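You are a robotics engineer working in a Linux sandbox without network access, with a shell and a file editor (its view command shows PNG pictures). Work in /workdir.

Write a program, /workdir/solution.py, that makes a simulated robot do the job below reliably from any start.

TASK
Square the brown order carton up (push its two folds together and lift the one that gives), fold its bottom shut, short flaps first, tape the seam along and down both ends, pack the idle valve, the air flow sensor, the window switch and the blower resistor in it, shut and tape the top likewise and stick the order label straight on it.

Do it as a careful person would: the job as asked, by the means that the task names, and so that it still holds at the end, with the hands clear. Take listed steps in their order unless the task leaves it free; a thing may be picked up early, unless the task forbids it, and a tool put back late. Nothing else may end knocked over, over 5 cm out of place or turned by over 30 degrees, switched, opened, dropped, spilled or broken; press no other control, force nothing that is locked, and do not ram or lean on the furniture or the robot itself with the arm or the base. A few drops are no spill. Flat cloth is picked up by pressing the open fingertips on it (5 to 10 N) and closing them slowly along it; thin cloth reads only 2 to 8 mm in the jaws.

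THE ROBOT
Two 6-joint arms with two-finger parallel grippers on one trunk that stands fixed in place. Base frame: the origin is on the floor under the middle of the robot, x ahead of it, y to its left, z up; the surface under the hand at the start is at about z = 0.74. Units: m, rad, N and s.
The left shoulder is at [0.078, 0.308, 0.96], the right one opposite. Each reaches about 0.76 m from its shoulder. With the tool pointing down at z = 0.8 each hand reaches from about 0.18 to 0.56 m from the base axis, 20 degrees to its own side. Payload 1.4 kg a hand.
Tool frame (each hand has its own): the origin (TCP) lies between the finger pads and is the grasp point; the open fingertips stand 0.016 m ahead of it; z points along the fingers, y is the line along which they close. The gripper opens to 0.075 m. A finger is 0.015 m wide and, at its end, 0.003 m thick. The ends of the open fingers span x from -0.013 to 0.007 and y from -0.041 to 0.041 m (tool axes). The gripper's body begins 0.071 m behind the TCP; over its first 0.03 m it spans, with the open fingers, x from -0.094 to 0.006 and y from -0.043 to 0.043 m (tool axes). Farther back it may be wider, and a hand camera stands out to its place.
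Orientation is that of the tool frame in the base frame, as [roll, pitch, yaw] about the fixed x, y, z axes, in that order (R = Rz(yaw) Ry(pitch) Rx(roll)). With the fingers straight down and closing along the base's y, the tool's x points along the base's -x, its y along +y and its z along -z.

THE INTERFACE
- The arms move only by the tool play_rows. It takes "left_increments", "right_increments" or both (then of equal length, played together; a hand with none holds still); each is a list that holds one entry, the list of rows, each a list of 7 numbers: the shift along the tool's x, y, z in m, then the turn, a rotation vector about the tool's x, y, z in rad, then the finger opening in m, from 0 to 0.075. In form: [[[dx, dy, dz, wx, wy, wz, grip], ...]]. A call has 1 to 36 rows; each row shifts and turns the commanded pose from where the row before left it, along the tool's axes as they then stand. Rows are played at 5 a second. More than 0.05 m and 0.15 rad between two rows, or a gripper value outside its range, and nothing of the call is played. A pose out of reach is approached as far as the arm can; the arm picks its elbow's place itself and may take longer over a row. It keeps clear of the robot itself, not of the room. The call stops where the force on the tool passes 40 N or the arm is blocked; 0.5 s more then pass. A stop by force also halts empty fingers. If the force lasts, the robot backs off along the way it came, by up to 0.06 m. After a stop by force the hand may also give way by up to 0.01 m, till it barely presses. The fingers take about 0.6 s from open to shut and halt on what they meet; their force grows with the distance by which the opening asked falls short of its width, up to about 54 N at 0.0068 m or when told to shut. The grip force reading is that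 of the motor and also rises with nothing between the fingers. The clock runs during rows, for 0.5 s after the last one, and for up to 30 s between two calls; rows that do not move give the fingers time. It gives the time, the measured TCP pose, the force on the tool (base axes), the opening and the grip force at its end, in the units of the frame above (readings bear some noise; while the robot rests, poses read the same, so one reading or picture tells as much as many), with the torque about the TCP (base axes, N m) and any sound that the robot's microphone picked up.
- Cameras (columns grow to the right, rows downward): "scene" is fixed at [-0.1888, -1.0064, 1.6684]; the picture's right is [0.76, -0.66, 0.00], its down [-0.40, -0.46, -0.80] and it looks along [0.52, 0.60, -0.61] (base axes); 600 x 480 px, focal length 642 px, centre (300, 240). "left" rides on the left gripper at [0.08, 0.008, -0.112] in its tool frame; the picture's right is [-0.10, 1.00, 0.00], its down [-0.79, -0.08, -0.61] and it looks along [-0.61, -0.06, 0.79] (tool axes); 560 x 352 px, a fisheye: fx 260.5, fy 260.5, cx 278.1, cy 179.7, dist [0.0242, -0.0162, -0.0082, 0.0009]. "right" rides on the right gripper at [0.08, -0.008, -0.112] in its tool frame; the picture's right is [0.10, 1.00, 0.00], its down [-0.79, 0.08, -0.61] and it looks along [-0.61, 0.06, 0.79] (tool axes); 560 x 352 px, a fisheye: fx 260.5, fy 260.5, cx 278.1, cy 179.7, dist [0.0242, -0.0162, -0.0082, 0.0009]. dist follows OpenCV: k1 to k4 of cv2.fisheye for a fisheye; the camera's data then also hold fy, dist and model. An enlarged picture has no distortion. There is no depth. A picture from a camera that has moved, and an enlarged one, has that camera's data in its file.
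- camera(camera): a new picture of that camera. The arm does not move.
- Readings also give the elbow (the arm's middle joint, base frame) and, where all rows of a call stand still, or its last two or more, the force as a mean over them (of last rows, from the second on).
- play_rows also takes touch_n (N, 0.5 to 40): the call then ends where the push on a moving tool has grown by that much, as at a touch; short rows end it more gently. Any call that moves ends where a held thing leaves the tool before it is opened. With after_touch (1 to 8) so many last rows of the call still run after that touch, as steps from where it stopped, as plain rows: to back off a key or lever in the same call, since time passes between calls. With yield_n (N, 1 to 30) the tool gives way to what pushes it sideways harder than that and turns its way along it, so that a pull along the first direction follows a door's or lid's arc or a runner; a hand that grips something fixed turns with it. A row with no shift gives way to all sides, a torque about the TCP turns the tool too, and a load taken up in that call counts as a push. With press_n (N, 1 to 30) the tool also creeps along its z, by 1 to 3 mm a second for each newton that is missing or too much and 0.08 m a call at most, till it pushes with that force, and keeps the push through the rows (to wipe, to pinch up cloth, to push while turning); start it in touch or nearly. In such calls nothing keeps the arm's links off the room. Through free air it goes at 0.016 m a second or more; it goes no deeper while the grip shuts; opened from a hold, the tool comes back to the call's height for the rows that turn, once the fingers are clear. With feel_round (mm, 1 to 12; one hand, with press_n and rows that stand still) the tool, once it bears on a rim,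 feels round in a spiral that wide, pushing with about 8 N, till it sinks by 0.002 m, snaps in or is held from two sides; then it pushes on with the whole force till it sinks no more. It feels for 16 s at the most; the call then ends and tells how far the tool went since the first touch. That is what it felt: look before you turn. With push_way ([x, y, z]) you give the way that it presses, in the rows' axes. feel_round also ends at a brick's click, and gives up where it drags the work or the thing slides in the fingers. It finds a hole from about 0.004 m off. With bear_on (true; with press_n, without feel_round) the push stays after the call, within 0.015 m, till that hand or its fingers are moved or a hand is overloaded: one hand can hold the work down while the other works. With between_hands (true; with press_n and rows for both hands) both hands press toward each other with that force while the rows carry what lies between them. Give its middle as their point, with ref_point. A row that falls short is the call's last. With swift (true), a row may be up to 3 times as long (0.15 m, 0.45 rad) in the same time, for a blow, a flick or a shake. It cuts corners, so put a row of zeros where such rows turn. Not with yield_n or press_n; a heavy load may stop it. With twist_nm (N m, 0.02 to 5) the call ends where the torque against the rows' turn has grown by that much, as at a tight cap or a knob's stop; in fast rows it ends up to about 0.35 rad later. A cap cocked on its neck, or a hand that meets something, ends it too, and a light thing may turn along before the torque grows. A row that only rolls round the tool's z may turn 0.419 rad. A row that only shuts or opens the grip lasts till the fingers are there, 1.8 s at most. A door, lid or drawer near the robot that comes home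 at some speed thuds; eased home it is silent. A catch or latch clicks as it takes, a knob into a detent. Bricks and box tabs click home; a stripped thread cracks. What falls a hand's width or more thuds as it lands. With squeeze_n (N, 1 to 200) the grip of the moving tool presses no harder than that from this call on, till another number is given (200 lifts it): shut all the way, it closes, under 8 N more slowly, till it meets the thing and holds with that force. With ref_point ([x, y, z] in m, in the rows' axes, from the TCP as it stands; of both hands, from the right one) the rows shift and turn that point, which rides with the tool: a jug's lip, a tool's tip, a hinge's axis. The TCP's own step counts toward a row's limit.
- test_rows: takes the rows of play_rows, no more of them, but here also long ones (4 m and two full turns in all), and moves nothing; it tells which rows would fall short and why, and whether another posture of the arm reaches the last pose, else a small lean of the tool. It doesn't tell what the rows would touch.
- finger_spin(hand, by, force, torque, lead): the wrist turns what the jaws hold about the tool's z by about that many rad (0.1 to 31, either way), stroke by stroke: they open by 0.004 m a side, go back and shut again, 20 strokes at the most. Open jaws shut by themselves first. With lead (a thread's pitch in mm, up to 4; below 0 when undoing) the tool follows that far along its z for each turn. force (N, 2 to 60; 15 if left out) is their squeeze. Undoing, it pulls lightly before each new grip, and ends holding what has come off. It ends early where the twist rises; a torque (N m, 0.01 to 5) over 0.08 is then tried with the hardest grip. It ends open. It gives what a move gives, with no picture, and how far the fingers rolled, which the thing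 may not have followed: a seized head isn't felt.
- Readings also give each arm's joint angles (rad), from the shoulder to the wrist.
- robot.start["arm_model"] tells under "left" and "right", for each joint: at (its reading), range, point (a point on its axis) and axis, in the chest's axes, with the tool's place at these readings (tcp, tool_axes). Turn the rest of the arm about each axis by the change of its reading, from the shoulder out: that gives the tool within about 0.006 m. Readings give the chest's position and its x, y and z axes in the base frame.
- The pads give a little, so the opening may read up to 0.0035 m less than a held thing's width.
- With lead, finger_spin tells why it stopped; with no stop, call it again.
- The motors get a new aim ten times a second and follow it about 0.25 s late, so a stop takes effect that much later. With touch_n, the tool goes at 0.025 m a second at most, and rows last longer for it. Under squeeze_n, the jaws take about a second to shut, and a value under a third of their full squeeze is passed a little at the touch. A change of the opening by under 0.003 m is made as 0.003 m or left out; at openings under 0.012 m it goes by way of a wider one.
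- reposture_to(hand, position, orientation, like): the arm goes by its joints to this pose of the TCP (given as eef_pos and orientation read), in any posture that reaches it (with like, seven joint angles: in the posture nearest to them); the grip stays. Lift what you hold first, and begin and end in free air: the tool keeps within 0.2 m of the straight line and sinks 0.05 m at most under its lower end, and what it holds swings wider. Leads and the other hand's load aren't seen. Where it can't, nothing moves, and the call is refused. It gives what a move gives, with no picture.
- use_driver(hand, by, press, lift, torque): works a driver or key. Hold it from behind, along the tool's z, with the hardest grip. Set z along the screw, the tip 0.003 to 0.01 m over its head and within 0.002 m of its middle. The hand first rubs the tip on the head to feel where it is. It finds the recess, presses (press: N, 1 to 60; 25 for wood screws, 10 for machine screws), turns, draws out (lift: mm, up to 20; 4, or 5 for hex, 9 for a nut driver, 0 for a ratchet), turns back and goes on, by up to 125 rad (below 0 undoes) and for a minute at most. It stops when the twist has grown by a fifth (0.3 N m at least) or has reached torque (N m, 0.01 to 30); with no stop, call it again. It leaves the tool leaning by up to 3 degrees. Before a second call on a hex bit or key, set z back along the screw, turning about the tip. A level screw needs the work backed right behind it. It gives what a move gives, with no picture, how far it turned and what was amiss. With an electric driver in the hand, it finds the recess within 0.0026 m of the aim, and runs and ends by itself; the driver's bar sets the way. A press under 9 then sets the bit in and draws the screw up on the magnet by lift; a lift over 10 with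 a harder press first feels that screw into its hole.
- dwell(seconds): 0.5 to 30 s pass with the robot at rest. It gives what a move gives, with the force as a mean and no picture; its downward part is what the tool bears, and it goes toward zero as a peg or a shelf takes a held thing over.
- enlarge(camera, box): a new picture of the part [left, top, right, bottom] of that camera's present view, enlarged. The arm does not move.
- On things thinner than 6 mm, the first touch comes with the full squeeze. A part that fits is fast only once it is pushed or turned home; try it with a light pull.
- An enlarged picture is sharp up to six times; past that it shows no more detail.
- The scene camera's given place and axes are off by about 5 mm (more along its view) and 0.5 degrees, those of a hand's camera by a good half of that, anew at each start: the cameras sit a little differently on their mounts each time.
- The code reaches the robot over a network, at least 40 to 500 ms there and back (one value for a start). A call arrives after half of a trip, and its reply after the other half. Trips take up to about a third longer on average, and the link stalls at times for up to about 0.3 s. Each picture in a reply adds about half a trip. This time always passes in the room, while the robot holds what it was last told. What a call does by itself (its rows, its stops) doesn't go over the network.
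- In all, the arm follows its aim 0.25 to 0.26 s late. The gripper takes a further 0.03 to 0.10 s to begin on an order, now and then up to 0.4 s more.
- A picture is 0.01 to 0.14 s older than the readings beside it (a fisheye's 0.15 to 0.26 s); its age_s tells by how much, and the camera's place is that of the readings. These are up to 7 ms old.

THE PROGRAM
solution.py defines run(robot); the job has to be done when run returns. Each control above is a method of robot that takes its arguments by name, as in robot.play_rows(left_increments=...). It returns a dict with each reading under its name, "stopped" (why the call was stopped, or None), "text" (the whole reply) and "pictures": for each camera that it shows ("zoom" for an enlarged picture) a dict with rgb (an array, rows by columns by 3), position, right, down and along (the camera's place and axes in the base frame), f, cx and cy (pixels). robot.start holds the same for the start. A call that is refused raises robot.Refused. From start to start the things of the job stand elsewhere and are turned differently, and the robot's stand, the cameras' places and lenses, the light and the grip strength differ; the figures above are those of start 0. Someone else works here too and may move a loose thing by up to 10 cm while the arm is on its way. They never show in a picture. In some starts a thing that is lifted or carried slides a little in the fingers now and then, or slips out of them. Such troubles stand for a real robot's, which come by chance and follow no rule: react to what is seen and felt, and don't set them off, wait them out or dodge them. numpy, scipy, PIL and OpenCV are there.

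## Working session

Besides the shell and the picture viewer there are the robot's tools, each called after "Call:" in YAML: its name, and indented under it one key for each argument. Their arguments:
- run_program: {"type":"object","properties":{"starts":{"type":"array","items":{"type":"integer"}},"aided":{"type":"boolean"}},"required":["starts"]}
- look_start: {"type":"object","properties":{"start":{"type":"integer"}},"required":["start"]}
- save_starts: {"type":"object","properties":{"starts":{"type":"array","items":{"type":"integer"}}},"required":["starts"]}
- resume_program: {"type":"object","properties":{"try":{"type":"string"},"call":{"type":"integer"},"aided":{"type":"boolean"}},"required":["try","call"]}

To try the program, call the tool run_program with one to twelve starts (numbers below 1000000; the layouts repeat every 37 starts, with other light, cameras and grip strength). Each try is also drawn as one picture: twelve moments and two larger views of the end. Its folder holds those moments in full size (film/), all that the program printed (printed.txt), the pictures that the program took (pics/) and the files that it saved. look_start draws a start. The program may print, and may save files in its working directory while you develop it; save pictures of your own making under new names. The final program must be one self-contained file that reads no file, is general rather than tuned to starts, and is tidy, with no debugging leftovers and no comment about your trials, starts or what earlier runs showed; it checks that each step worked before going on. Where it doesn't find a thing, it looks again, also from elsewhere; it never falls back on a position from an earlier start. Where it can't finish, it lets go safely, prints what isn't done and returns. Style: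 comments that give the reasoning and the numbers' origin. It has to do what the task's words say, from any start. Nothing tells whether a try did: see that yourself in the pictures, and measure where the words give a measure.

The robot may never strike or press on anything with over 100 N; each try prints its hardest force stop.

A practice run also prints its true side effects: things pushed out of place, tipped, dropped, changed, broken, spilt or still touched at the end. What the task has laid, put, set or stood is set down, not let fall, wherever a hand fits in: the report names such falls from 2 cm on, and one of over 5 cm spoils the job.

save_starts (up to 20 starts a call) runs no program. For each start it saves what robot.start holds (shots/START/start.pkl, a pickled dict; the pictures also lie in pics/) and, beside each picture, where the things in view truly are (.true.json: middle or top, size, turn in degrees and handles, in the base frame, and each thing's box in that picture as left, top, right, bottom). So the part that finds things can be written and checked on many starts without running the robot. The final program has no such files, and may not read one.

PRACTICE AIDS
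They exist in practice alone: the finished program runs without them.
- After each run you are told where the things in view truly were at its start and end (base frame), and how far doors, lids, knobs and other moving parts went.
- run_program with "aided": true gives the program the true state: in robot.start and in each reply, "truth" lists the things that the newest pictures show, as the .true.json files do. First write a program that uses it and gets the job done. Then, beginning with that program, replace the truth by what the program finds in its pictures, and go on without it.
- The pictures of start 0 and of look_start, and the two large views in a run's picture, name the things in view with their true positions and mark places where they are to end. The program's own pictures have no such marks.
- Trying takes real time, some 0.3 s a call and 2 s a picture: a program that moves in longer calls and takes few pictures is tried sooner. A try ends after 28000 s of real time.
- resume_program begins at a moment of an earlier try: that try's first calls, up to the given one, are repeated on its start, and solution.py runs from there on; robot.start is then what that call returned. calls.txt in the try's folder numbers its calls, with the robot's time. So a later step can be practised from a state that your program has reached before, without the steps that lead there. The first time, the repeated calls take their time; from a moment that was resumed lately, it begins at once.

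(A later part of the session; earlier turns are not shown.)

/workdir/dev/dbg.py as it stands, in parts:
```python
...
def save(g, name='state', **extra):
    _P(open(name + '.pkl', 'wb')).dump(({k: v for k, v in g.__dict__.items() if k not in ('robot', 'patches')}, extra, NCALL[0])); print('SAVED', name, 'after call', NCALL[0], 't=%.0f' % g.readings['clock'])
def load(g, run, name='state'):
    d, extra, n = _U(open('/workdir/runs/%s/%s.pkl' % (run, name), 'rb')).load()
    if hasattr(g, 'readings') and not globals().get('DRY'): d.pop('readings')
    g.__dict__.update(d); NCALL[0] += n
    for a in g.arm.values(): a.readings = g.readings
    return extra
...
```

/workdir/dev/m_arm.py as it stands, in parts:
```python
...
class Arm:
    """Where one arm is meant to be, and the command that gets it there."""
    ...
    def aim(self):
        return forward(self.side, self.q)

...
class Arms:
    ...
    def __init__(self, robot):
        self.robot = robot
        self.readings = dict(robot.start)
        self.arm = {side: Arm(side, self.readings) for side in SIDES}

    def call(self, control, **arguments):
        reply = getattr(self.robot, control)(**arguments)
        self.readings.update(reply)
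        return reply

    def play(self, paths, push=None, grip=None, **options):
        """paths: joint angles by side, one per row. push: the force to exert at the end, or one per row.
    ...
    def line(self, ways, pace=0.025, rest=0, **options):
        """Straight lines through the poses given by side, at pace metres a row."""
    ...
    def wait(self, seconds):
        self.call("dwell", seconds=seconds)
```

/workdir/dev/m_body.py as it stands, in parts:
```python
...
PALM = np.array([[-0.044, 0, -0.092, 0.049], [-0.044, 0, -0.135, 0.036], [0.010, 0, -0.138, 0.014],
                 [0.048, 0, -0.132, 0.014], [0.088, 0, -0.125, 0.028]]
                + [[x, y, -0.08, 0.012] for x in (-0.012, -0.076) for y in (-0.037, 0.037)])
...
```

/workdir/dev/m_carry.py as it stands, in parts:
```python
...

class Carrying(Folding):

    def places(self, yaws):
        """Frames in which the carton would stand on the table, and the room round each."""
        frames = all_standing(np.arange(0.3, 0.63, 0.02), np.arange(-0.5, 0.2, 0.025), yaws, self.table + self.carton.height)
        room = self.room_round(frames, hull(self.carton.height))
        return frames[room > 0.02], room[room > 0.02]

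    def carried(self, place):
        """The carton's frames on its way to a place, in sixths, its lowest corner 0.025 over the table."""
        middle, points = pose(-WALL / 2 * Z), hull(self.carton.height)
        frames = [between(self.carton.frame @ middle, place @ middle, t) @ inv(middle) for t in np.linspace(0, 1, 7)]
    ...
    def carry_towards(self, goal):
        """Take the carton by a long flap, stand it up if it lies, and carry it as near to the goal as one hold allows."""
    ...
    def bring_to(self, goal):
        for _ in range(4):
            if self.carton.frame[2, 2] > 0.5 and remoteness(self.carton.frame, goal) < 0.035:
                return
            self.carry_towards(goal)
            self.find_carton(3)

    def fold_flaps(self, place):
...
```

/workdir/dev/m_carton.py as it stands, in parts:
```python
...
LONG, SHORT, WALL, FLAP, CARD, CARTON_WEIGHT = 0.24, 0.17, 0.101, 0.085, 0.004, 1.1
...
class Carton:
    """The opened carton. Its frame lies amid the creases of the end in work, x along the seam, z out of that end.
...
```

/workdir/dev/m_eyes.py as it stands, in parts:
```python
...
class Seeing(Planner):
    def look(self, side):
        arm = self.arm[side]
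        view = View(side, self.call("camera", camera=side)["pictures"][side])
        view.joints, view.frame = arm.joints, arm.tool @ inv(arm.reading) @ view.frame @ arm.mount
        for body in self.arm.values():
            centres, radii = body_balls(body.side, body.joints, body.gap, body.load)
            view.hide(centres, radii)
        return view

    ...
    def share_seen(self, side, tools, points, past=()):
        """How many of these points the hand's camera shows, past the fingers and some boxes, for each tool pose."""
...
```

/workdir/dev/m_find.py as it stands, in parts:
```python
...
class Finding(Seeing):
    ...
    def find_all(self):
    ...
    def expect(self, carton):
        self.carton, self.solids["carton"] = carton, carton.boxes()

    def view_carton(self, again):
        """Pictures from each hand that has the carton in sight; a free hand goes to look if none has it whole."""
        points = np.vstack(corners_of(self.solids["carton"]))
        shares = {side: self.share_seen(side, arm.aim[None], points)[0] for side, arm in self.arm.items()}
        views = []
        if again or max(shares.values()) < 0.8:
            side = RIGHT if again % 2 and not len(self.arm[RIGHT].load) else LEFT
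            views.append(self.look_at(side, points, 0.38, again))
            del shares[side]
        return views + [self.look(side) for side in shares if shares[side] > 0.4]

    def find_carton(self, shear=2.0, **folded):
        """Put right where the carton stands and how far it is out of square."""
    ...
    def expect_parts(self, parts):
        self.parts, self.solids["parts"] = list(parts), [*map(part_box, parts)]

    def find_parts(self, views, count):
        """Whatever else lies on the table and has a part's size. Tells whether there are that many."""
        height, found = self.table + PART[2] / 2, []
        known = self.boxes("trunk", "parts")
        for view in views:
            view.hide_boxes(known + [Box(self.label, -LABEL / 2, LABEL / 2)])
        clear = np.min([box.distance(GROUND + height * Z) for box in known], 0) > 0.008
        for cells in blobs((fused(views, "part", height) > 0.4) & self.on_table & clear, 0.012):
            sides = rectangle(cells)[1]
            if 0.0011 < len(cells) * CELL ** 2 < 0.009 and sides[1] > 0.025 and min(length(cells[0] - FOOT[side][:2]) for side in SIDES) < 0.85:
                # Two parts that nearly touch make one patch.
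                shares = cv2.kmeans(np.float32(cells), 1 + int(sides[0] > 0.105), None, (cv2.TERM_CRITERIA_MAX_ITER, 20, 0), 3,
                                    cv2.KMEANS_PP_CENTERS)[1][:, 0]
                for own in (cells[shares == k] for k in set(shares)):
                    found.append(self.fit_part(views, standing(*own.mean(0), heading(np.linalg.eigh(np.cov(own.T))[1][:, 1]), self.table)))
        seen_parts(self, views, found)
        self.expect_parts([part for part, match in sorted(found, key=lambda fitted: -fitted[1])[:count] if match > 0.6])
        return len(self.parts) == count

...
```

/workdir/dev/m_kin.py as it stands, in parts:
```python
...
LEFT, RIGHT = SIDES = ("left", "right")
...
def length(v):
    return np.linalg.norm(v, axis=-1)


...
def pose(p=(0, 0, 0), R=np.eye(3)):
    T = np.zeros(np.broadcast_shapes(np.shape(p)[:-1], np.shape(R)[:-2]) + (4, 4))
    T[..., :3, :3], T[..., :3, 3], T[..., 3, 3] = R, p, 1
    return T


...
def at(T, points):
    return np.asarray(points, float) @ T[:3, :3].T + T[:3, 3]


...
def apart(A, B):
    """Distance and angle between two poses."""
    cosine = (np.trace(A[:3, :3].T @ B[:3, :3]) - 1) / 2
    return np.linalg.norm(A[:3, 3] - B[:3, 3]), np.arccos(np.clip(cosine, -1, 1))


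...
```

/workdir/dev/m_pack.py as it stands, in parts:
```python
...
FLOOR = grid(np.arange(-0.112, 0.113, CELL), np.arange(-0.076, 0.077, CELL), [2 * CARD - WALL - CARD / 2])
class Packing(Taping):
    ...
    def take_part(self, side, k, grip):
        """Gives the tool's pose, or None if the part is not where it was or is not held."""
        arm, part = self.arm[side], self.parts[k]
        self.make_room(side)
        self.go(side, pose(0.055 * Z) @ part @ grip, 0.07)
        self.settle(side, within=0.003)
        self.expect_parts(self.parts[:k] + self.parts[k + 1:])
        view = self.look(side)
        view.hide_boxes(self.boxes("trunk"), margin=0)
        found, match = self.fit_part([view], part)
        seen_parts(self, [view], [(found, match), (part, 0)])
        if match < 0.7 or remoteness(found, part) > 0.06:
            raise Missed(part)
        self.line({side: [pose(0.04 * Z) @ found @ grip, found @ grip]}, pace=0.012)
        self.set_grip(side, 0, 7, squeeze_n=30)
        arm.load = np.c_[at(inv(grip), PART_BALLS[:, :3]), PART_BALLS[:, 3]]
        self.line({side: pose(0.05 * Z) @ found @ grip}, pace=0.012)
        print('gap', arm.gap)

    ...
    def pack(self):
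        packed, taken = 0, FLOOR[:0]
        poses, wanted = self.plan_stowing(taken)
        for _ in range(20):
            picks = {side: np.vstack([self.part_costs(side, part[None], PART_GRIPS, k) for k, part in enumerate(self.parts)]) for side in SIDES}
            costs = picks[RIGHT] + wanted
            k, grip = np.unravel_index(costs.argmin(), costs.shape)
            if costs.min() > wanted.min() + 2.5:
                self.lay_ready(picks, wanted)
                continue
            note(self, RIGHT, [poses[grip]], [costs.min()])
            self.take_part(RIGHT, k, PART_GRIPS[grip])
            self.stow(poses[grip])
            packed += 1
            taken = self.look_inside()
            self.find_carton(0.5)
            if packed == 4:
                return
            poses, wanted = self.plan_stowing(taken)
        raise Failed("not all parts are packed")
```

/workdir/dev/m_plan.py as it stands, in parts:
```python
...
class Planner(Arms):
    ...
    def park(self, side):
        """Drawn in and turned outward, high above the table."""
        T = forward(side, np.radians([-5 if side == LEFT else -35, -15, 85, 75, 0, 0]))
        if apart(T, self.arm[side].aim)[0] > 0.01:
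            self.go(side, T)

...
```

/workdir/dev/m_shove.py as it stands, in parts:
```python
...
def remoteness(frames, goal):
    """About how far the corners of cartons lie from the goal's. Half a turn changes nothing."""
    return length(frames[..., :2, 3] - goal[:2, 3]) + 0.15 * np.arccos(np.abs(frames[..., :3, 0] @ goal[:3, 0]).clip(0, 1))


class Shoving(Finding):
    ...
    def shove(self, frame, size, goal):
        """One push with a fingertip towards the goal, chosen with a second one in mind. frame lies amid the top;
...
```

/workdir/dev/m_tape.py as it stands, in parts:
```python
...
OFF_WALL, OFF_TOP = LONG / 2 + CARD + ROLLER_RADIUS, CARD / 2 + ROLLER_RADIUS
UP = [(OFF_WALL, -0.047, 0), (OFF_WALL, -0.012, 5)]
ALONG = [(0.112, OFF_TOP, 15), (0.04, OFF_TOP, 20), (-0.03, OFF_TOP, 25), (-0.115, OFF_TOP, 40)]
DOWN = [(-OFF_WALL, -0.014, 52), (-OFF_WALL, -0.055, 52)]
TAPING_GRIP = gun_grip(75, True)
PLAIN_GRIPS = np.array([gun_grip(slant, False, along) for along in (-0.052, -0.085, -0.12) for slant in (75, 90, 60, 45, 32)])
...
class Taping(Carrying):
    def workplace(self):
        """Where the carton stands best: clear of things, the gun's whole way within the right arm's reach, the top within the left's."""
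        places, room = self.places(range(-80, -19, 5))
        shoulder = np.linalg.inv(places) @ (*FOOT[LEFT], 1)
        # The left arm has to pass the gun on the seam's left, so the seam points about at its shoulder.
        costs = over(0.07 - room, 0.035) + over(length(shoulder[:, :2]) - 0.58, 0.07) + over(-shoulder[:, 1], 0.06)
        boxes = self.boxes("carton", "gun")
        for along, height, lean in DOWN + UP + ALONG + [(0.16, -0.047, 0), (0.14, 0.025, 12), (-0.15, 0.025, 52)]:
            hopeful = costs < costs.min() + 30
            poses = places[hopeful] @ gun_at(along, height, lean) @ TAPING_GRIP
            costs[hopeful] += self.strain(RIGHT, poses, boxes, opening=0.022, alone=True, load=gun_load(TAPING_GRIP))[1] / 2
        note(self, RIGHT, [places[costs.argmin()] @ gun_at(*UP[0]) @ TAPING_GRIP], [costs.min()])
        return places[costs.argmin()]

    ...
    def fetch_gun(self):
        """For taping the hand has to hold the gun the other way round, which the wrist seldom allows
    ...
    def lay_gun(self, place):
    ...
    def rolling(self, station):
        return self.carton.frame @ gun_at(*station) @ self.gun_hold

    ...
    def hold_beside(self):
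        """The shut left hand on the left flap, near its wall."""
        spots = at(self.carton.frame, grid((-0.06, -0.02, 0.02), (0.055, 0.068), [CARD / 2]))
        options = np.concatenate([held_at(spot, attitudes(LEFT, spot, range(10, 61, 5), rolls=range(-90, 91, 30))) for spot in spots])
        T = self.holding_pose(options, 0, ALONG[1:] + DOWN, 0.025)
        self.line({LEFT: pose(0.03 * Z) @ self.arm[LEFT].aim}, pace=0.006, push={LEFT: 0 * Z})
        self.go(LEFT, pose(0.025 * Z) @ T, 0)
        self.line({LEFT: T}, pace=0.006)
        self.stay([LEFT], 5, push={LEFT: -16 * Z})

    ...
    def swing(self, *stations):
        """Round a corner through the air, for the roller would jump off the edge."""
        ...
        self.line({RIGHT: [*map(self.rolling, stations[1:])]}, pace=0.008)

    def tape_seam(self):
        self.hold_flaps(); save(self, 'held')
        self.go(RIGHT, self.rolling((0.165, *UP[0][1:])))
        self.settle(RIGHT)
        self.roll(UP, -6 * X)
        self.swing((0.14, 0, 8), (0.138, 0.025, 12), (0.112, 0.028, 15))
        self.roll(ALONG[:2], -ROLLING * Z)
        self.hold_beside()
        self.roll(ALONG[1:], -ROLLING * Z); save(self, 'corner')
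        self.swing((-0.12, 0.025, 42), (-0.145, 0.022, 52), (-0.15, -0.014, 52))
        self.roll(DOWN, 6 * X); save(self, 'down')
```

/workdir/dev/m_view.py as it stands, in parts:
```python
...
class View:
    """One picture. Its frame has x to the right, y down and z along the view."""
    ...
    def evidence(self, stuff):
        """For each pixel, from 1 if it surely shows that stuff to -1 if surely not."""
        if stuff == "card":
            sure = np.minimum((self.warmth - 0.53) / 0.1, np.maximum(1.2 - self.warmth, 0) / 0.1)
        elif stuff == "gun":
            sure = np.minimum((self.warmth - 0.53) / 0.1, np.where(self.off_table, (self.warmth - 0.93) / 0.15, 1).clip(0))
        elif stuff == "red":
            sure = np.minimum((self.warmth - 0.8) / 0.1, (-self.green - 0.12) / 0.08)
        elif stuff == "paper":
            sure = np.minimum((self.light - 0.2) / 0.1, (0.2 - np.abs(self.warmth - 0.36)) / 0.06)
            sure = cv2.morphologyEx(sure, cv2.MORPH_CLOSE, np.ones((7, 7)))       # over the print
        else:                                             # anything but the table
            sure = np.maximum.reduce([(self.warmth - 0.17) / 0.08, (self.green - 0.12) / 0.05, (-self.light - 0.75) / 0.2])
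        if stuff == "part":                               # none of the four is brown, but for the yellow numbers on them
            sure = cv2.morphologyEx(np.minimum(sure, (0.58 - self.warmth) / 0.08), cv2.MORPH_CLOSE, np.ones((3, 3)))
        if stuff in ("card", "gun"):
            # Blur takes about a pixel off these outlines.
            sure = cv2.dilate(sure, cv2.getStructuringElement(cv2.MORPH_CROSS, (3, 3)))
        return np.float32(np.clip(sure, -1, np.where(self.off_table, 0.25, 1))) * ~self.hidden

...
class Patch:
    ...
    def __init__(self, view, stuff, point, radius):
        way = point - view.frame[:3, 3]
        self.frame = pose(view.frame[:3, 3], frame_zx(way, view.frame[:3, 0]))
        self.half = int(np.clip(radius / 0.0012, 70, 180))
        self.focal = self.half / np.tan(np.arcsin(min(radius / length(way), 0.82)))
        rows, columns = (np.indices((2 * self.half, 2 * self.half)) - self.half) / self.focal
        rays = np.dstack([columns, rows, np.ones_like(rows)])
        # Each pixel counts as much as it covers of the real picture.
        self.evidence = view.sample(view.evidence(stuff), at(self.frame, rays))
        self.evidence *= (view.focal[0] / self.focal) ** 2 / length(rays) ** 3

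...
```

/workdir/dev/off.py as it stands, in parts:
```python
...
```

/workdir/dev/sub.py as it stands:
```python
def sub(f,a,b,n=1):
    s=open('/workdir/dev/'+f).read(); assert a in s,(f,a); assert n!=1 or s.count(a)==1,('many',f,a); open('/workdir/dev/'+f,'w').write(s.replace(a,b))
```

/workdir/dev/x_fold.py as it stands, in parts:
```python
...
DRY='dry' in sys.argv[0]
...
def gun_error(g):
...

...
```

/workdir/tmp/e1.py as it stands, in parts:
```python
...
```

View /workdir/tmp/a.png

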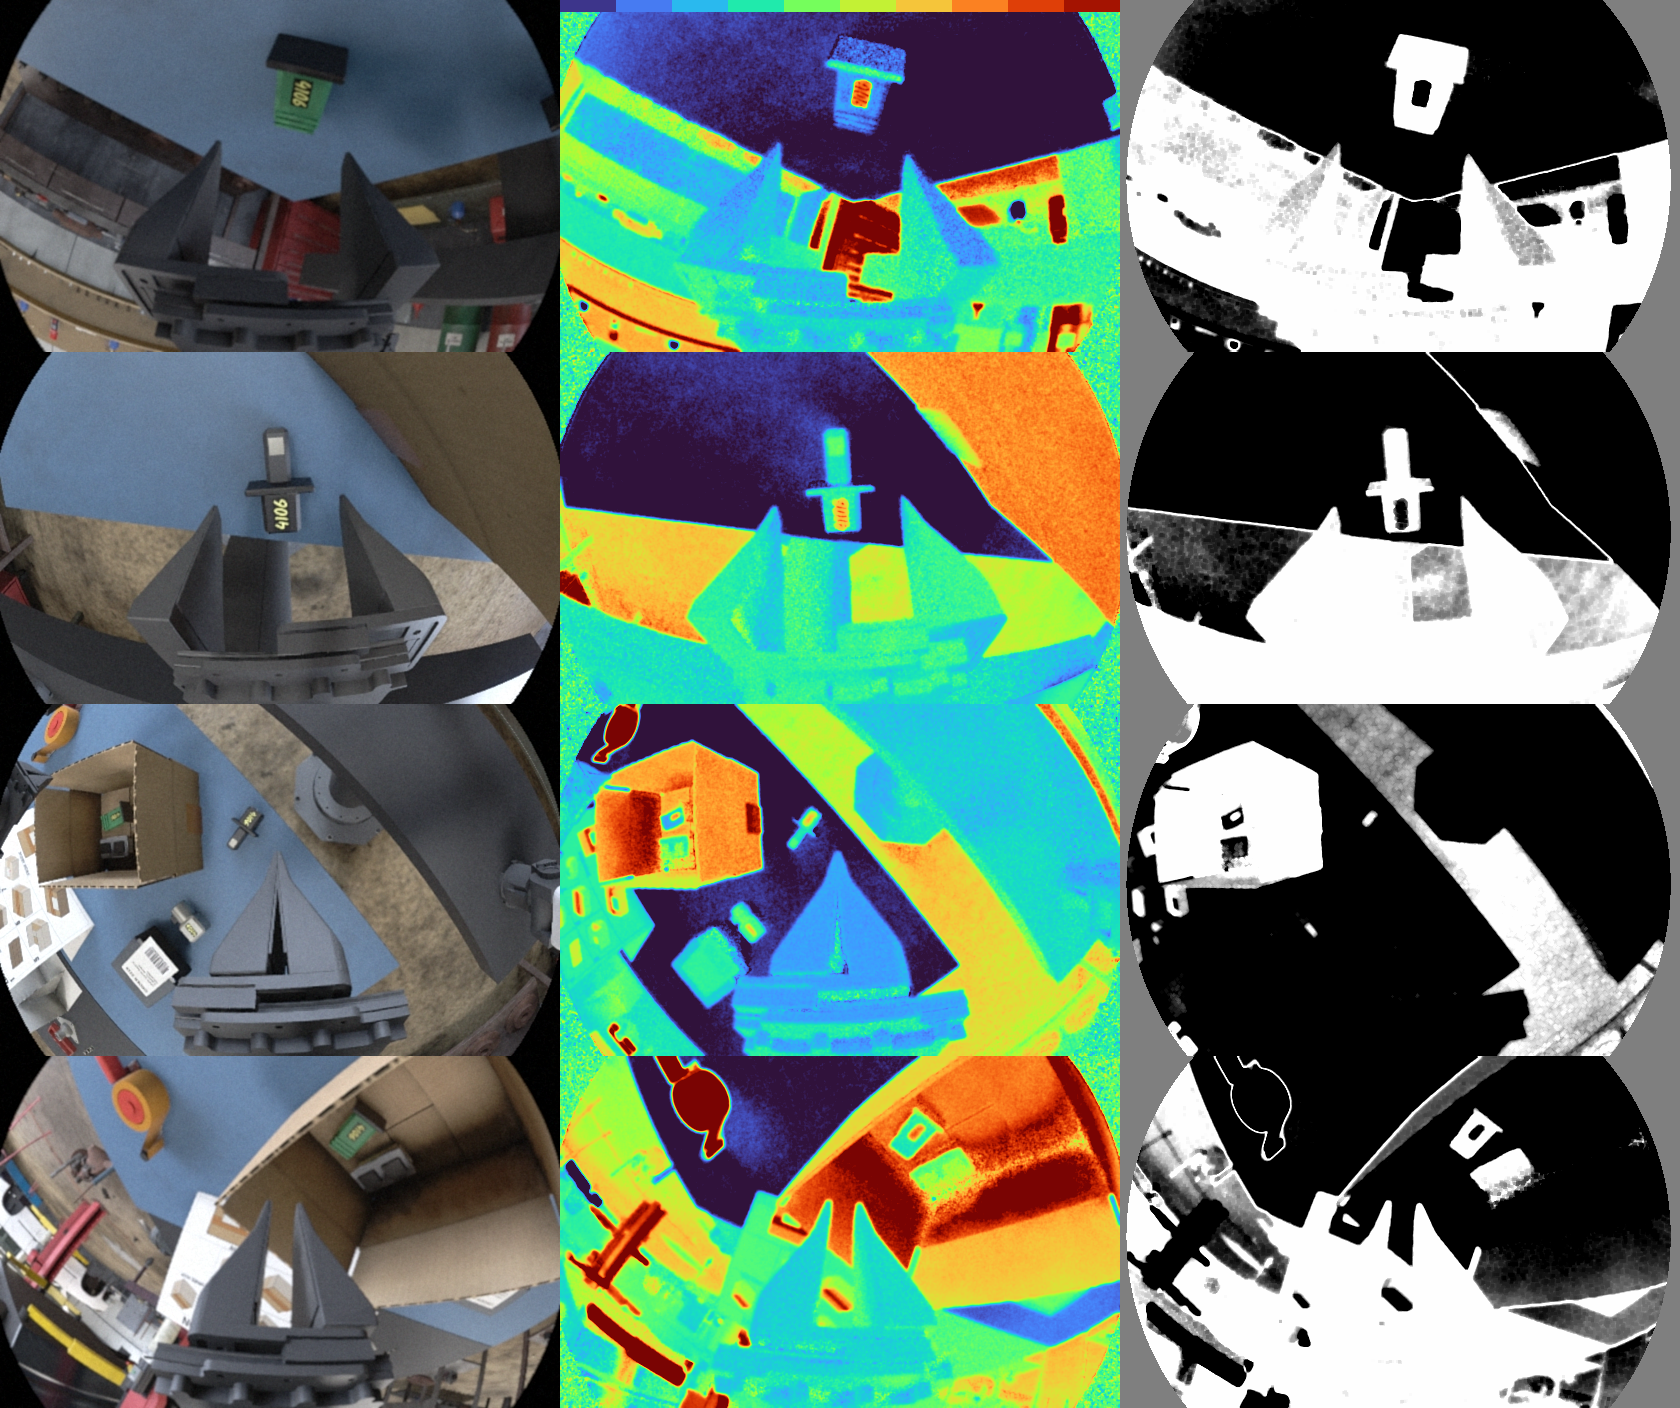

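```bash
cd /workdir && sed -n '/^def run/,/^RUN/p' runs/066_start1/solution.py; cut -c1-200 runs/066_start1/printed.txt | head -30
```

```text
def run(robot):
    global TRACE
    TRACE=0
    g=Taping(robot); load(g,'065_start1','down'); C=g.carton.frame; ev=C[:3,0]
    for s in [(-OFF_WALL,-.064,52),(-OFF_WALL,-.075,52),(-OFF_WALL,-.075,42),(-OFF_WALL-.004,-.075,32),(-OFF_WALL-.01,-.075,20)]:
        g.line({RIGHT:g.rolling(s)},pace=.006); gun_error(g); hzoom(g,RIGHT,at(g.arm[RIGHT].reading@inv(g.gun_hold),ROLLER),250)
    g.line({RIGHT:g.rolling((-.16,-.07,25))},pace=.004,push={RIGHT:0*Z}); g.line({RIGHT:g.rolling((-.19,-.06,25))},pace=.01); gun_error(g); hzoom(g,RIGHT,at(g.arm[RIGHT].reading@inv(g.gun_hold),ROLLER),250)
    g.line({LEFT: pose(0.04 * Z) @ g.arm[LEFT].aim}, pace=0.006, push={LEFT: 0 * Z})
    g.lay_gun(g.gun); save(g,'taped')
    for x,s in ((-1,LEFT),):
        P=at(C,(x*.125,0,-.03)); T=held_at(at(C,(-.2,0,-.02)),attitudes(LEFT,P,[25],[0],[0])[0]); g.go(LEFT,T,OPEN); hzoom(g,LEFT,P,160)
    zoomat(g,at(C,(.125,0,-.03)),90)
import os as _os, sys as _sys, threading as _th
def _kill():
    print('WATCHDOG'); _sys.stdout.flush(); _os._exit(3)
_t = _th.Timer(float(globals().get('LIMIT', 900)), _kill); _t.daemon = True; _t.start()
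  [225] gap 0.0218 roller [-128.   -2.  -52.] F [-5. -1.  1.] gun-true [-1.  0. -2.] bbf=90 fbf=90 lbf=90 rbf=90 lw=88  box [ 0.464 -0.172  0.877] yaw -42.4 z [ 0.  0. -1.]
  [231] gap 0.0218 roller [-128.   -2.  -62.] F [-6. -0.  1.] gun-true [-1.  0. -2.] bbf=90 fbf=90 lbf=90 rbf=90 lw=88  box [ 0.464 -0.172  0.877] yaw -42.4 z [ 0.  0. -1.]
  [236] gap 0.0218 roller [-127.   -1.  -60.] F [-7. -1. -6.] gun-true [ 1.  1. -2.] bbf=90 fbf=90 lbf=90 rbf=90 lw=88  box [ 0.465 -0.172  0.877] yaw -42.4 z [ 0.  0. -1.]
   >> [240] heard: snap
  [241] gap 0.0218 roller [-126.    4.  -54.] F [-8. -0. -5.] gun-true [ 2.  1. -2.] bbf=90 fbf=90 lbf=90 rbf=90 lw=88  box [ 0.47  -0.173  0.877] yaw -41.0 z [ 0.  0. -1.]
  [246] gap 0.0218 roller [-130.   20.  -41.] F [-7. -1. -4.] gun-true [ 3.  3. -4.] bbf=90 fbf=90 lbf=90 rbf=90 lw=88  box [ 0.47  -0.173  0.877] yaw -40.9 z [ 0.  0. -1.]
  [252] gap 0.0218 roller [-195.    3.  -53.] F [ 2. -3. -8.] gun-true [-1.  5. -2.] bbf=90 fbf=90 lbf=90 rbf=90 lw=88  box [ 0.47  -0.173  0.877] yaw -40.8 z [ 0.  0. -1.]
SAVED taped after call 263 t=496
```

```bash
cd /workdir && python3 - <<'P'
exec(open('/workdir/dev/sub.py').read())
sub('m_view.py','''sure = cv2.morphologyEx(np.minimum(sure, (0.58 - self.warmth) / 0.08), cv2.MORPH_CLOSE, np.ones((3, 3)))''','''sure = np.minimum(sure, cv2.morphologyEx((0.58 - self.warmth) / 0.08, cv2.MORPH_CLOSE, np.ones((21, 21))))''')
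sub('m_arm.py','''        self.arm = {side: Arm(side, self.readings) for side in SIDES}
''','''        self.arm = {side: Arm(side, self.readings) for side in SIDES}
        self.moving, self.heard = False, ""
''')
sub('m_arm.py','''        self.readings.update(reply)
''','''        self.readings.update(reply)
        self.moving = control == "play_rows"
        self.heard += "".join(line for line in reply["text"].splitlines() if line.startswith("heard"))
''')
sub('m_eyes.py','''        arm = self.arm[side]
        view = View(''','''        arm = self.arm[side]
        if self.moving:                       # the arm follows late, and a picture is up to 0.26 s old
            self.wait(0.5)
        view = View(''')
sub('m_pack.py','if match < 0.7 or remoteness(found, part) > 0.06:','if match < 0.4 or np.greater(apart(found, part), (0.013, 0.35)).any():')
sub('m_find.py','if match > 0.6])','if match > 0.4])')
sub('m_tape.py','''UP = [(OFF_WALL, -0.047, 0),''','''UP = [(OFF_WALL, -0.05, 0),''')
sub('m_tape.py','''(-OFF_WALL, -0.055, 52)]
''','''(-OFF_WALL, -0.07, 52)]
CUT = [(-OFF_WALL - 0.0015 * k, -0.07, lean) for k, lean in enumerate((42, 36, 31, 27))]
''')
sub('m_tape.py','''DOWN + UP + ALONG + [(0.16, -0.047, 0), (0.14, 0.025, 12), (-0.15, 0.025, 52)]''','''DOWN + UP + ALONG + CUT[-1:] + [(0.16, -0.05, 0), (0.14, 0.025, 12), (-0.15, 0.025, 52)]''')
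sub('m_tape.py','ALONG[1:] + DOWN, 0.025)','ALONG[1:] + DOWN + CUT[-1:], 0.025)')
sub('m_tape.py','''save(self, 'down')
''','''save(self, 'down')
        self.heard = ""
        for station in CUT:
            if "snap" not in self.heard:
                self.line({RIGHT: self.rolling(station)}, pace=0.006, rest=1, push={RIGHT: 5 * self.carton.frame[:3, 0]})
                gun_error(self)
        self.swing((-0.155, -0.06, 32), (-0.17, -0.04, 32))
        self.line({LEFT: pose(0.04 * Z) @ self.arm[LEFT].aim}, pace=0.006, push={LEFT: 0 * Z})
''')
sub('m_carry.py','''            self.carry_towards(goal)
            self.find_carton(3)
''','''            if self.packed:                   # too heavy now to hang by a flap
                self.carton.frame = self.shove(self.carton.frame, (LONG / 2 + CARD, SHORT / 2 + CARD, self.carton.height), goal)
            else:
                self.carry_towards(goal)
            self.find_carton(3)
''')
sub('m_carry.py','''class Carrying(Folding):
''','''class Carrying(Folding):

    packed = 0
''')
sub('m_pack.py','packed, taken = 0, FLOOR[:0]','taken = FLOOR[:0]')
sub('m_pack.py','            packed += 1','            self.packed += 1')
sub('m_pack.py','if packed == 4','if self.packed == 4')
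P
cat > tmp/run.py <<'P'
def run(robot):
    global TRACE
    TRACE=not DRY
    g=Packing(robot)
    try:
        if DRY:
            g.find_all(); g.expect(Carton(pose((.45,-.2,g.table+.103)),.103)); g.park(LEFT); g.park(RIGHT); g.expect(Carton(g.workplace(),.103))
        else:
            load(g,RUN,'placed'); g.expect_parts([pose((*b.frame[:2,3],g.table),b.frame[:3,:3]) for b in g.solids['parts']])
        place=g.carton.frame
        g.pack(); save(g,'packed'); TRACE=0
        g.fold_flaps(place); save(g,'long')
        g.fetch_gun(); save(g,'gun'); g.tape_seam(); g.lay_gun(g.gun); g.find_carton(0); save(g,'taped')
    except Failed as e:
        if DRY: raise
        print('FAILED',e)
RUN='067_start1'; LIMIT=1500
P
dev/mk.sh $(cat dev/mods) < tmp/run.py && timeout 550 python3 dev/dry.py 1 12 -v
```

```text
1: workplR 1.0, packR 2.5, stowR 1.4, [65 32], packR 4.3, stowR 1.5, [64 -24], lay_reR 3.0, packR 4.2, stowR 1.5, [-52 42], lay_reL 2.7, packR 4.6, stowR 3.1, [-64 -32], [packed], strokeL 0.1, squeezR 3.2, strokeR 1.2, squeezR 3.3, [short], strokeL 0.1, strokeR 0.1, [long], fetch_R 0.1, shift_R 0.1, [gun], holdinL 0.2, [held], holdinL 0.6, [corner], [down], [taped] => ok (sim 584 cpu 32)
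12: workplR 0.0, lay_reL 3.0, packR 2.4, stowR 1.3, [65 32], lay_reL 1.9, packR 2.5, stowR 1.3, [65 -32], lay_reL 2.1, packR 5.2, stowR 3.4, [-51 -32], lay_reL 7.6, packR 6.3, stowR 3.5, [-50 42], [packed], strokeR 0.1, squeezR 3.2, strokeR 1.4, squeezR 4.7, [short], strokeL 0.0, strokeR 0.1, [long], fetch_R 0.3, shift_R 0.0, [gun], holdinL 0.2, [held], holdinL 0.2, [corner], [down], [taped] => ok (sim 584 cpu 30)
```

Call:
resume_program:
  try: "067_start1"
  call: 320
  aided: true

```text
start 1: the program ran to its end; ended at 832 s after 85 calls; force stops 0; side effects: none; picture: runs/070_start1/film.png
truly, at the start (base frame, m): brown order carton middle [0.459, -0.215, 0.743], turned -92.0 degrees; idle valve middle [0.513, 0.012, 0.759], turned -91.0 degrees; brown order carton inside top [0.414, -0.214, 0.829], turned -92.0 degrees; air flow sensor middle [0.324, -0.033, 0.754], turned 9.0 degrees; window switch middle [0.33, 0.112, 0.756], turned 68.0 degrees; blower resistor middle [0.428, 0.127, 0.756], turned 120.0 degrees; order label middle [0.618, 0.024, 0.816], turned -92.0 degrees; brown order carton left bottom flap middle [0.37, -0.177, 0.749], turned to 0.0 degrees (shut 90.0, open 0.0); brown order carton front bottom flap middle [0.365, -0.212, 0.743], turned to 0.0 degrees (shut 90.0, open 0.0); brown order carton left wall middle [0.46, -0.18, 0.749], turned to 2.0 degrees (shut 90.0, open 0.0); brown order carton back bottom flap middle [0.359, -0.382, 0.752], turned to 0.0 degrees (shut 90.0, open 0.0); brown order carton back wall middle [0.452, -0.385, 0.752], turned to 178.0 degrees (shut 90.0, open 0.0); brown order carton right bottom flap middle [0.361, -0.417, 0.746], turned to -0.0 degrees (shut 90.0, open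 0.0); brown order carton left top flap middle [0.55, -0.184, 0.749], turned to 0.0 degrees (shut 90.0, open 0.0); brown order carton front top flap middle [0.553, -0.219, 0.743], turned to 0.0 degrees (shut 90.0, open 0.0); brown order carton right wall middle [0.451, -0.421, 0.746], turned to 2.0 degrees (shut 90.0, open 0.0)
truly, at the end (base frame, m): brown order carton middle [0.52, -0.118, 0.793], turned -42.0 degrees; idle valve middle [0.513, 0.012, 0.759], turned -91.0 degrees; air flow sensor middle [0.469, -0.123, 0.761], turned 114.0 degrees; window switch middle [0.534, -0.198, 0.764], turned -41.0 degrees; order label middle [0.618, 0.024, 0.816], turned -92.0 degrees; label feeder middle [0.644, 0.023, 0.778], turned -92.0 degrees; brown order carton front top flap middle [0.52, -0.118, 0.887], turned to 0.3 degrees (shut 90.0, open 0.0); brown order carton front bottom flap middle [0.491, -0.15, 0.743], turned to 90.2 degrees (shut 90.0, open 0.0); brown order carton left wall middle [0.373, -0.102, 0.793], turned to 88.5 degrees (shut 90.0, open 0.0); brown order carton left bottom flap middle [0.406, -0.13, 0.746], turned to 89.9 degrees (shut 90.0, open 0.0); brown order carton left top flap middle [0.374, -0.102, 0.883], turned to 1.1 degrees (shut 90.0, open 0.0); brown order carton back bottom flap middle [0.436, -0.217, 0.743], turned to 90.2 degrees (shut 90.0, open 0.0); brown order carton right bottom flap middle [0.521, -0.237, 0.746], turned to 89.9 degrees (shut 90.0, open 0.0); brown order carton right wall middle [0.554, -0.265, 0.793], turned to 88.5 degrees (shut 90.0, open 0.0); brown order carton back wall middle [0.407, -0.249, 0.793], turned to 91.5 degrees (shut 90.0, open 0.0); brown order carton right top flap middle [0.554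, -0.265, 0.883], turned to -0.6 degrees (shut 90.0, open 0.0)
truly, parts that move: brown order carton left bottom flap turns from 90 (shut) to 0 (open) degrees: 0 at the start, 0 to 89.9 on the way, 89.9 at the end; brown order carton front bottom flap turns from 90 (shut) to 0 (open) degrees: 0 at the start, 0 to 90.2 on the way, 90.2 at the end; brown order carton left wall turns from 90 (shut) to 0 (open) degrees: 2 at the start, 2 to 88.5 on the way, 88.5 at the end; brown order carton back bottom flap turns from 90 (shut) to 0 (open) degrees: 0 at the start, 0 to 90.2 on the way, 90.2 at the end; brown order carton back wall turns from 90 (shut) to 0 (open) degrees: 178 at the start, 91.5 to 178 on the way, 91.5 at the end; brown order carton right bottom flap turns from 90 (shut) to 0 (open) degrees: -0 at the start, -0 to 89.9 on the way, 89.9 at the end; brown order carton left top flap turns from 90 (shut) to 0 (open) degrees: 0 at the start, 0 to 1.1 on the way, 1.1 at the end; brown order carton front top flap turns from 90 (shut) to 0 (open) degrees: 0 at the start, 0 to 0.3 on the way, 0.3 at the end
pack right[2.56] [(24, -21, 56)]
  parts [325] 0.322 0.121 y69 m0.94 | 0.322 0.117 y69 m0.00
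gap 0.0395
stow right[1.38] [(32, -22, 57), (28, -21, 57), (24, -21, 57), (28, -21, 56), (28, -21, 56), (24, -21, 56)]
   r down 0.0395 err [ 2.  1. -2.] [-6. -2.  1.]
taken 0.0051199999999999996
   true i [-84. 175. -80.] y-49 t0 | a [-195.   16.  -85.] y50 t0 | w [ 71.  32. -75.] y1 t0 | b [-224.  205.  -83.] y-18 t0
  box [ 0.462 -0.185  0.793] yaw -41.1 z [-0. -0.  1.]
  seen [344] t=677 match 0.982 [ 0.46  -0.179  0.788] yaw -40.2 shear 0.6 moved [ 1. -4.] | true bbf=90 fbf=90 lbf=90 rbf=90 lw=88 [-2.  6. -5.] 1.0
pack right[4.07] [(18, -26, 35)]
  parts [349] 0.414 0.135 y-59 m0.96 | 0.418 0.132 y-60 m0.00
gap 0.0364
stow right[1.7] [(26, -28, 35), (21, -28, 37), (17, -27, 37), (18, -26, 35), (18, -26, 35), (18, -26, 35)]
   r down 0.0364 err [-1. -2. -0.] [1. 2. 0.]
taken 0.0068639999999999994
   true i [-83. 181. -80.] y-50 t0 | a [-198.   24.  -85.] y49 t0 | w [ 68.  33. -75.] y0 t0 | b [ 69. -27. -76.] y13 t0
  box [ 0.462 -0.185  0.793] yaw -41.1 z [-0. -0.  1.]
  seen [365] t=731 match 0.965 [ 0.469 -0.181  0.788] yaw -42.8 shear 0.2 moved [10. -2.] | true bbf=90 fbf=90 lbf=90 rbf=90 lw=88 [ 7.  4. -5.] -1.7
lay_ready left[3.01] [(2, 10, 104)]
  parts [370] 0.317 -0.029 y8 m0.72 | 0.316 -0.028 y10 m0.00
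gap 0.0493
   l down 0.0493 err [-3.  5. -2.] [-0.  2.  2.]
pack right[4.19] [(8, 34, -110)]
  parts [383] 0.345 0.007 y29 m0.79 | 0.350 -0.000 y19 m0.00
gap 0.0516
stow right[1.53] [(20, 36, -110), (16, 35, -110), (12, 35, -110), (8, 34, -110), (8, 34, -110), (8, 34, -110)]
   r down 0.0515 err [-3.  2.  1.] [-0. -1.  4.]
taken 0.014848
   true i [-99. 171. -80.] y-48 t0 | a [-40.  42. -78.] y-23 t5 | w [ 59.  32. -75.] y1 t0 | b [ 62. -27. -76.] y14 t0
  box [ 0.463 -0.184  0.793] yaw -41.6 z [0. 0. 1.]
  seen [399] t=812 match 0.963 [ 0.46  -0.176  0.788] yaw -40.8 shear 0.3 moved [-10.   5.] | true bbf=90 fbf=90 lbf=90 rbf=90 lw=88 [-4.  8. -5.] 0.8
lay_ready left[2.79] [(-1, 20, -92)]
  parts [405] 0.503 0.007 y-37 m0.75 | 0.511 0.020 y88 m0.00
FAILED [[ 0.0208 -0.9998  0.      0.5106]
 [ 0.9998  0.0208  0.      0.0196]
 [ 0.      0.      1.      0.7355]
 [ 0.      0.      0.      1.    ]]
```

```bash
cd /workdir && python3 - <<'P'
import cv2,glob,numpy as np
F=sorted(glob.glob('runs/070_start1/part*.jpg'))[-4:]
I=[cv2.imread(f) for f in F]; S=[cv2.imread(f) for f in sorted(glob.glob('runs/070_start1/seen*.jpg'))[-2:]]
cv2.imwrite('tmp/a.png',np.vstack([np.hstack(I[:2]),np.hstack(I[2:])]+S))
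P
```

```text
(no output)
```

View /workdir/tmp/a.png

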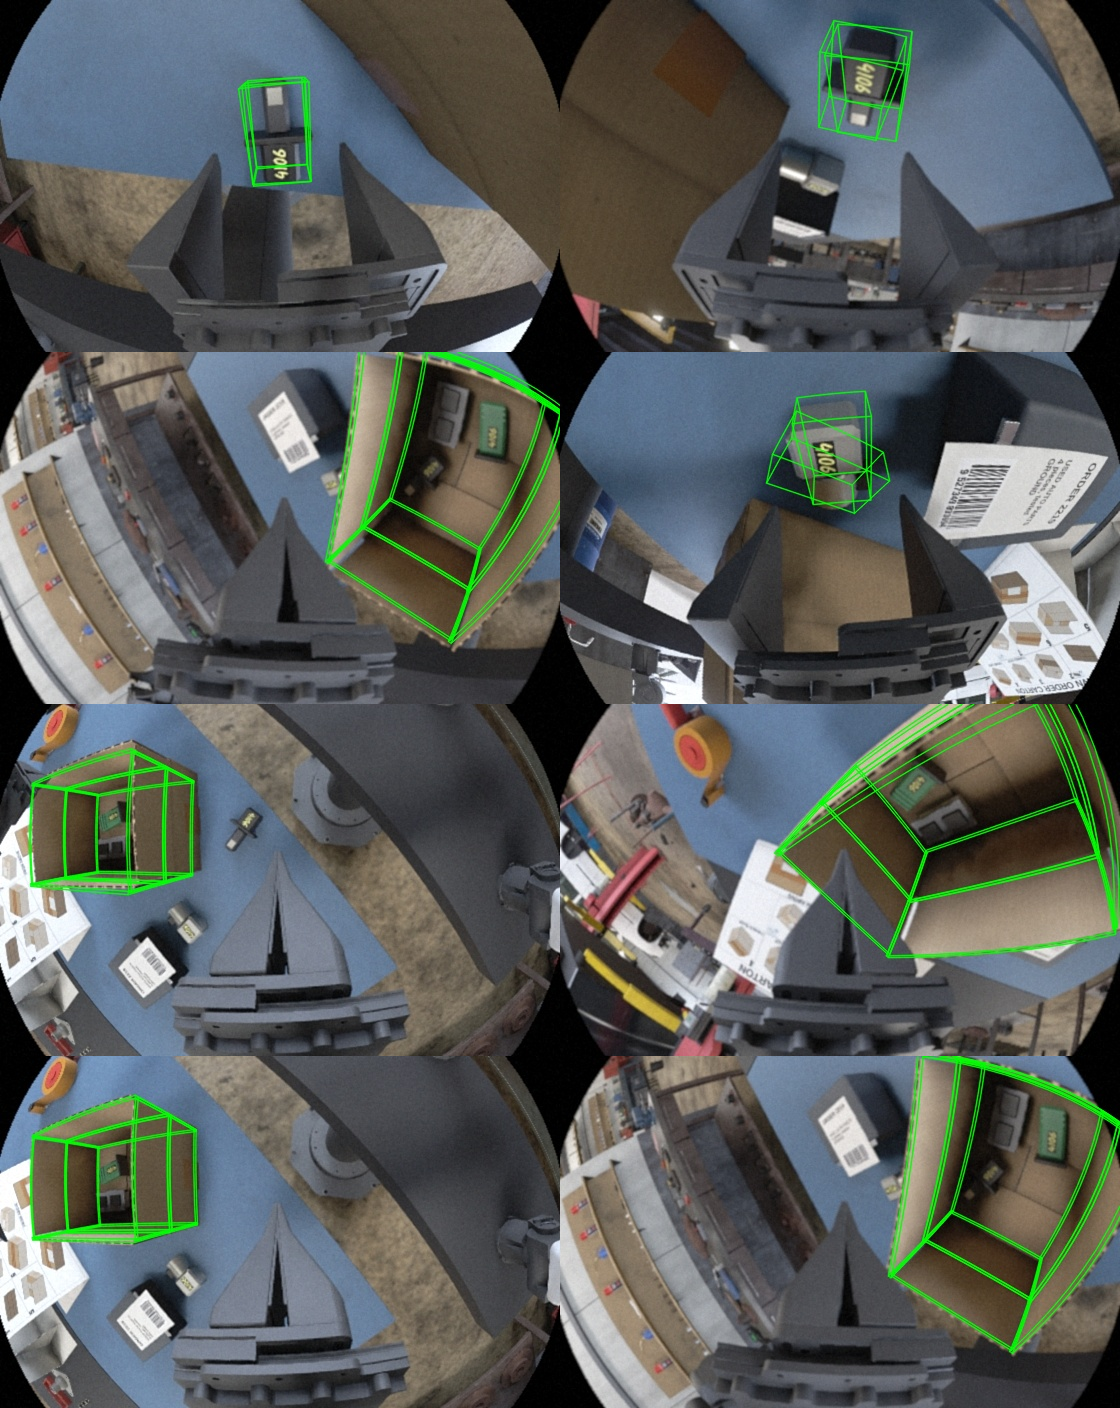

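```bash
cd /workdir && python3 - <<'P'
exec(open('/workdir/dev/sub.py').read())
sub('m_view.py','''            sure = np.maximum.reduce([(self.warmth - 0.17) / 0.08, (self.green - 0.12) / 0.05, (-self.light - 0.75) / 0.2])''','''            black = np.minimum((-self.light - 0.75) / 0.2, (self.warmth - 0.09) / 0.06)
            sure = np.maximum.reduce([(self.warmth - 0.17) / 0.08, (self.green - 0.12) / 0.05, black])''')
sub('m_find.py','''shares = {side: self.share_seen(side, arm.aim[None], points)[0] for side, arm in self.arm.items()}''','''shares = {side: self.share_seen(side, arm.aim[None], points)[0] * (length(at(arm.aim, PALM[4, :3]) - self.carton.middle) > 0.22)
                  for side, arm in self.arm.items()}''') if 0 else None
sub('m_view.py','''        self.evidence *= (view.focal[0] / self.focal) ** 2 / length(rays) ** 3''','''        self.evidence *= (view.focal[0] / self.focal * min(length(way) / 0.4, 1)) ** 2 / length(rays) ** 3''')
sub('m_view.py','''# Each pixel counts as much as it covers of the real picture.''','''# Each pixel counts as much as it covers of the real picture, but no more than from 0.4 m away.''')
sub('m_view.py','''            sure = np.minimum((self.warmth - 0.53) / 0.1, np.maximum(1.2 - self.warmth, 0) / 0.1)
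''','''            sure = np.minimum((self.warmth - 0.53) / 0.1, np.maximum(1.2 - self.warmth, 0) / 0.1)
            sure = np.where((self.light > 0.15) & (self.warmth > 0.4), sure.clip(0), sure)       # glare pales it
''')
P
p=runs/070_start1/pics; ls $p/*.png | tail -12 | tr '\n' ' '; python3 tmp/e1.py $(ls $p/*left.png | tail -1):part runs/069_start1/pics/394_right.png:part runs/069_start1/pics/409_right.png:card $(ls $p/*right.png | tail -1):part
```

```text
runs/070_start1/pics/405_zoom.png runs/070_start1/pics/410_right.png runs/070_start1/pics/413_left.png runs/070_start1/pics/414_right.png runs/070_start1/pics/420_left.png runs/070_start1/pics/427_zoom.png runs/070_start1/pics/434_right.png runs/070_start1/pics/441_zoom.png runs/070_start1/pics/446_right.png runs/070_start1/pics/449_left.png runs/070_start1/pics/450_right.png runs/070_start1/pics/457_left.png 
```

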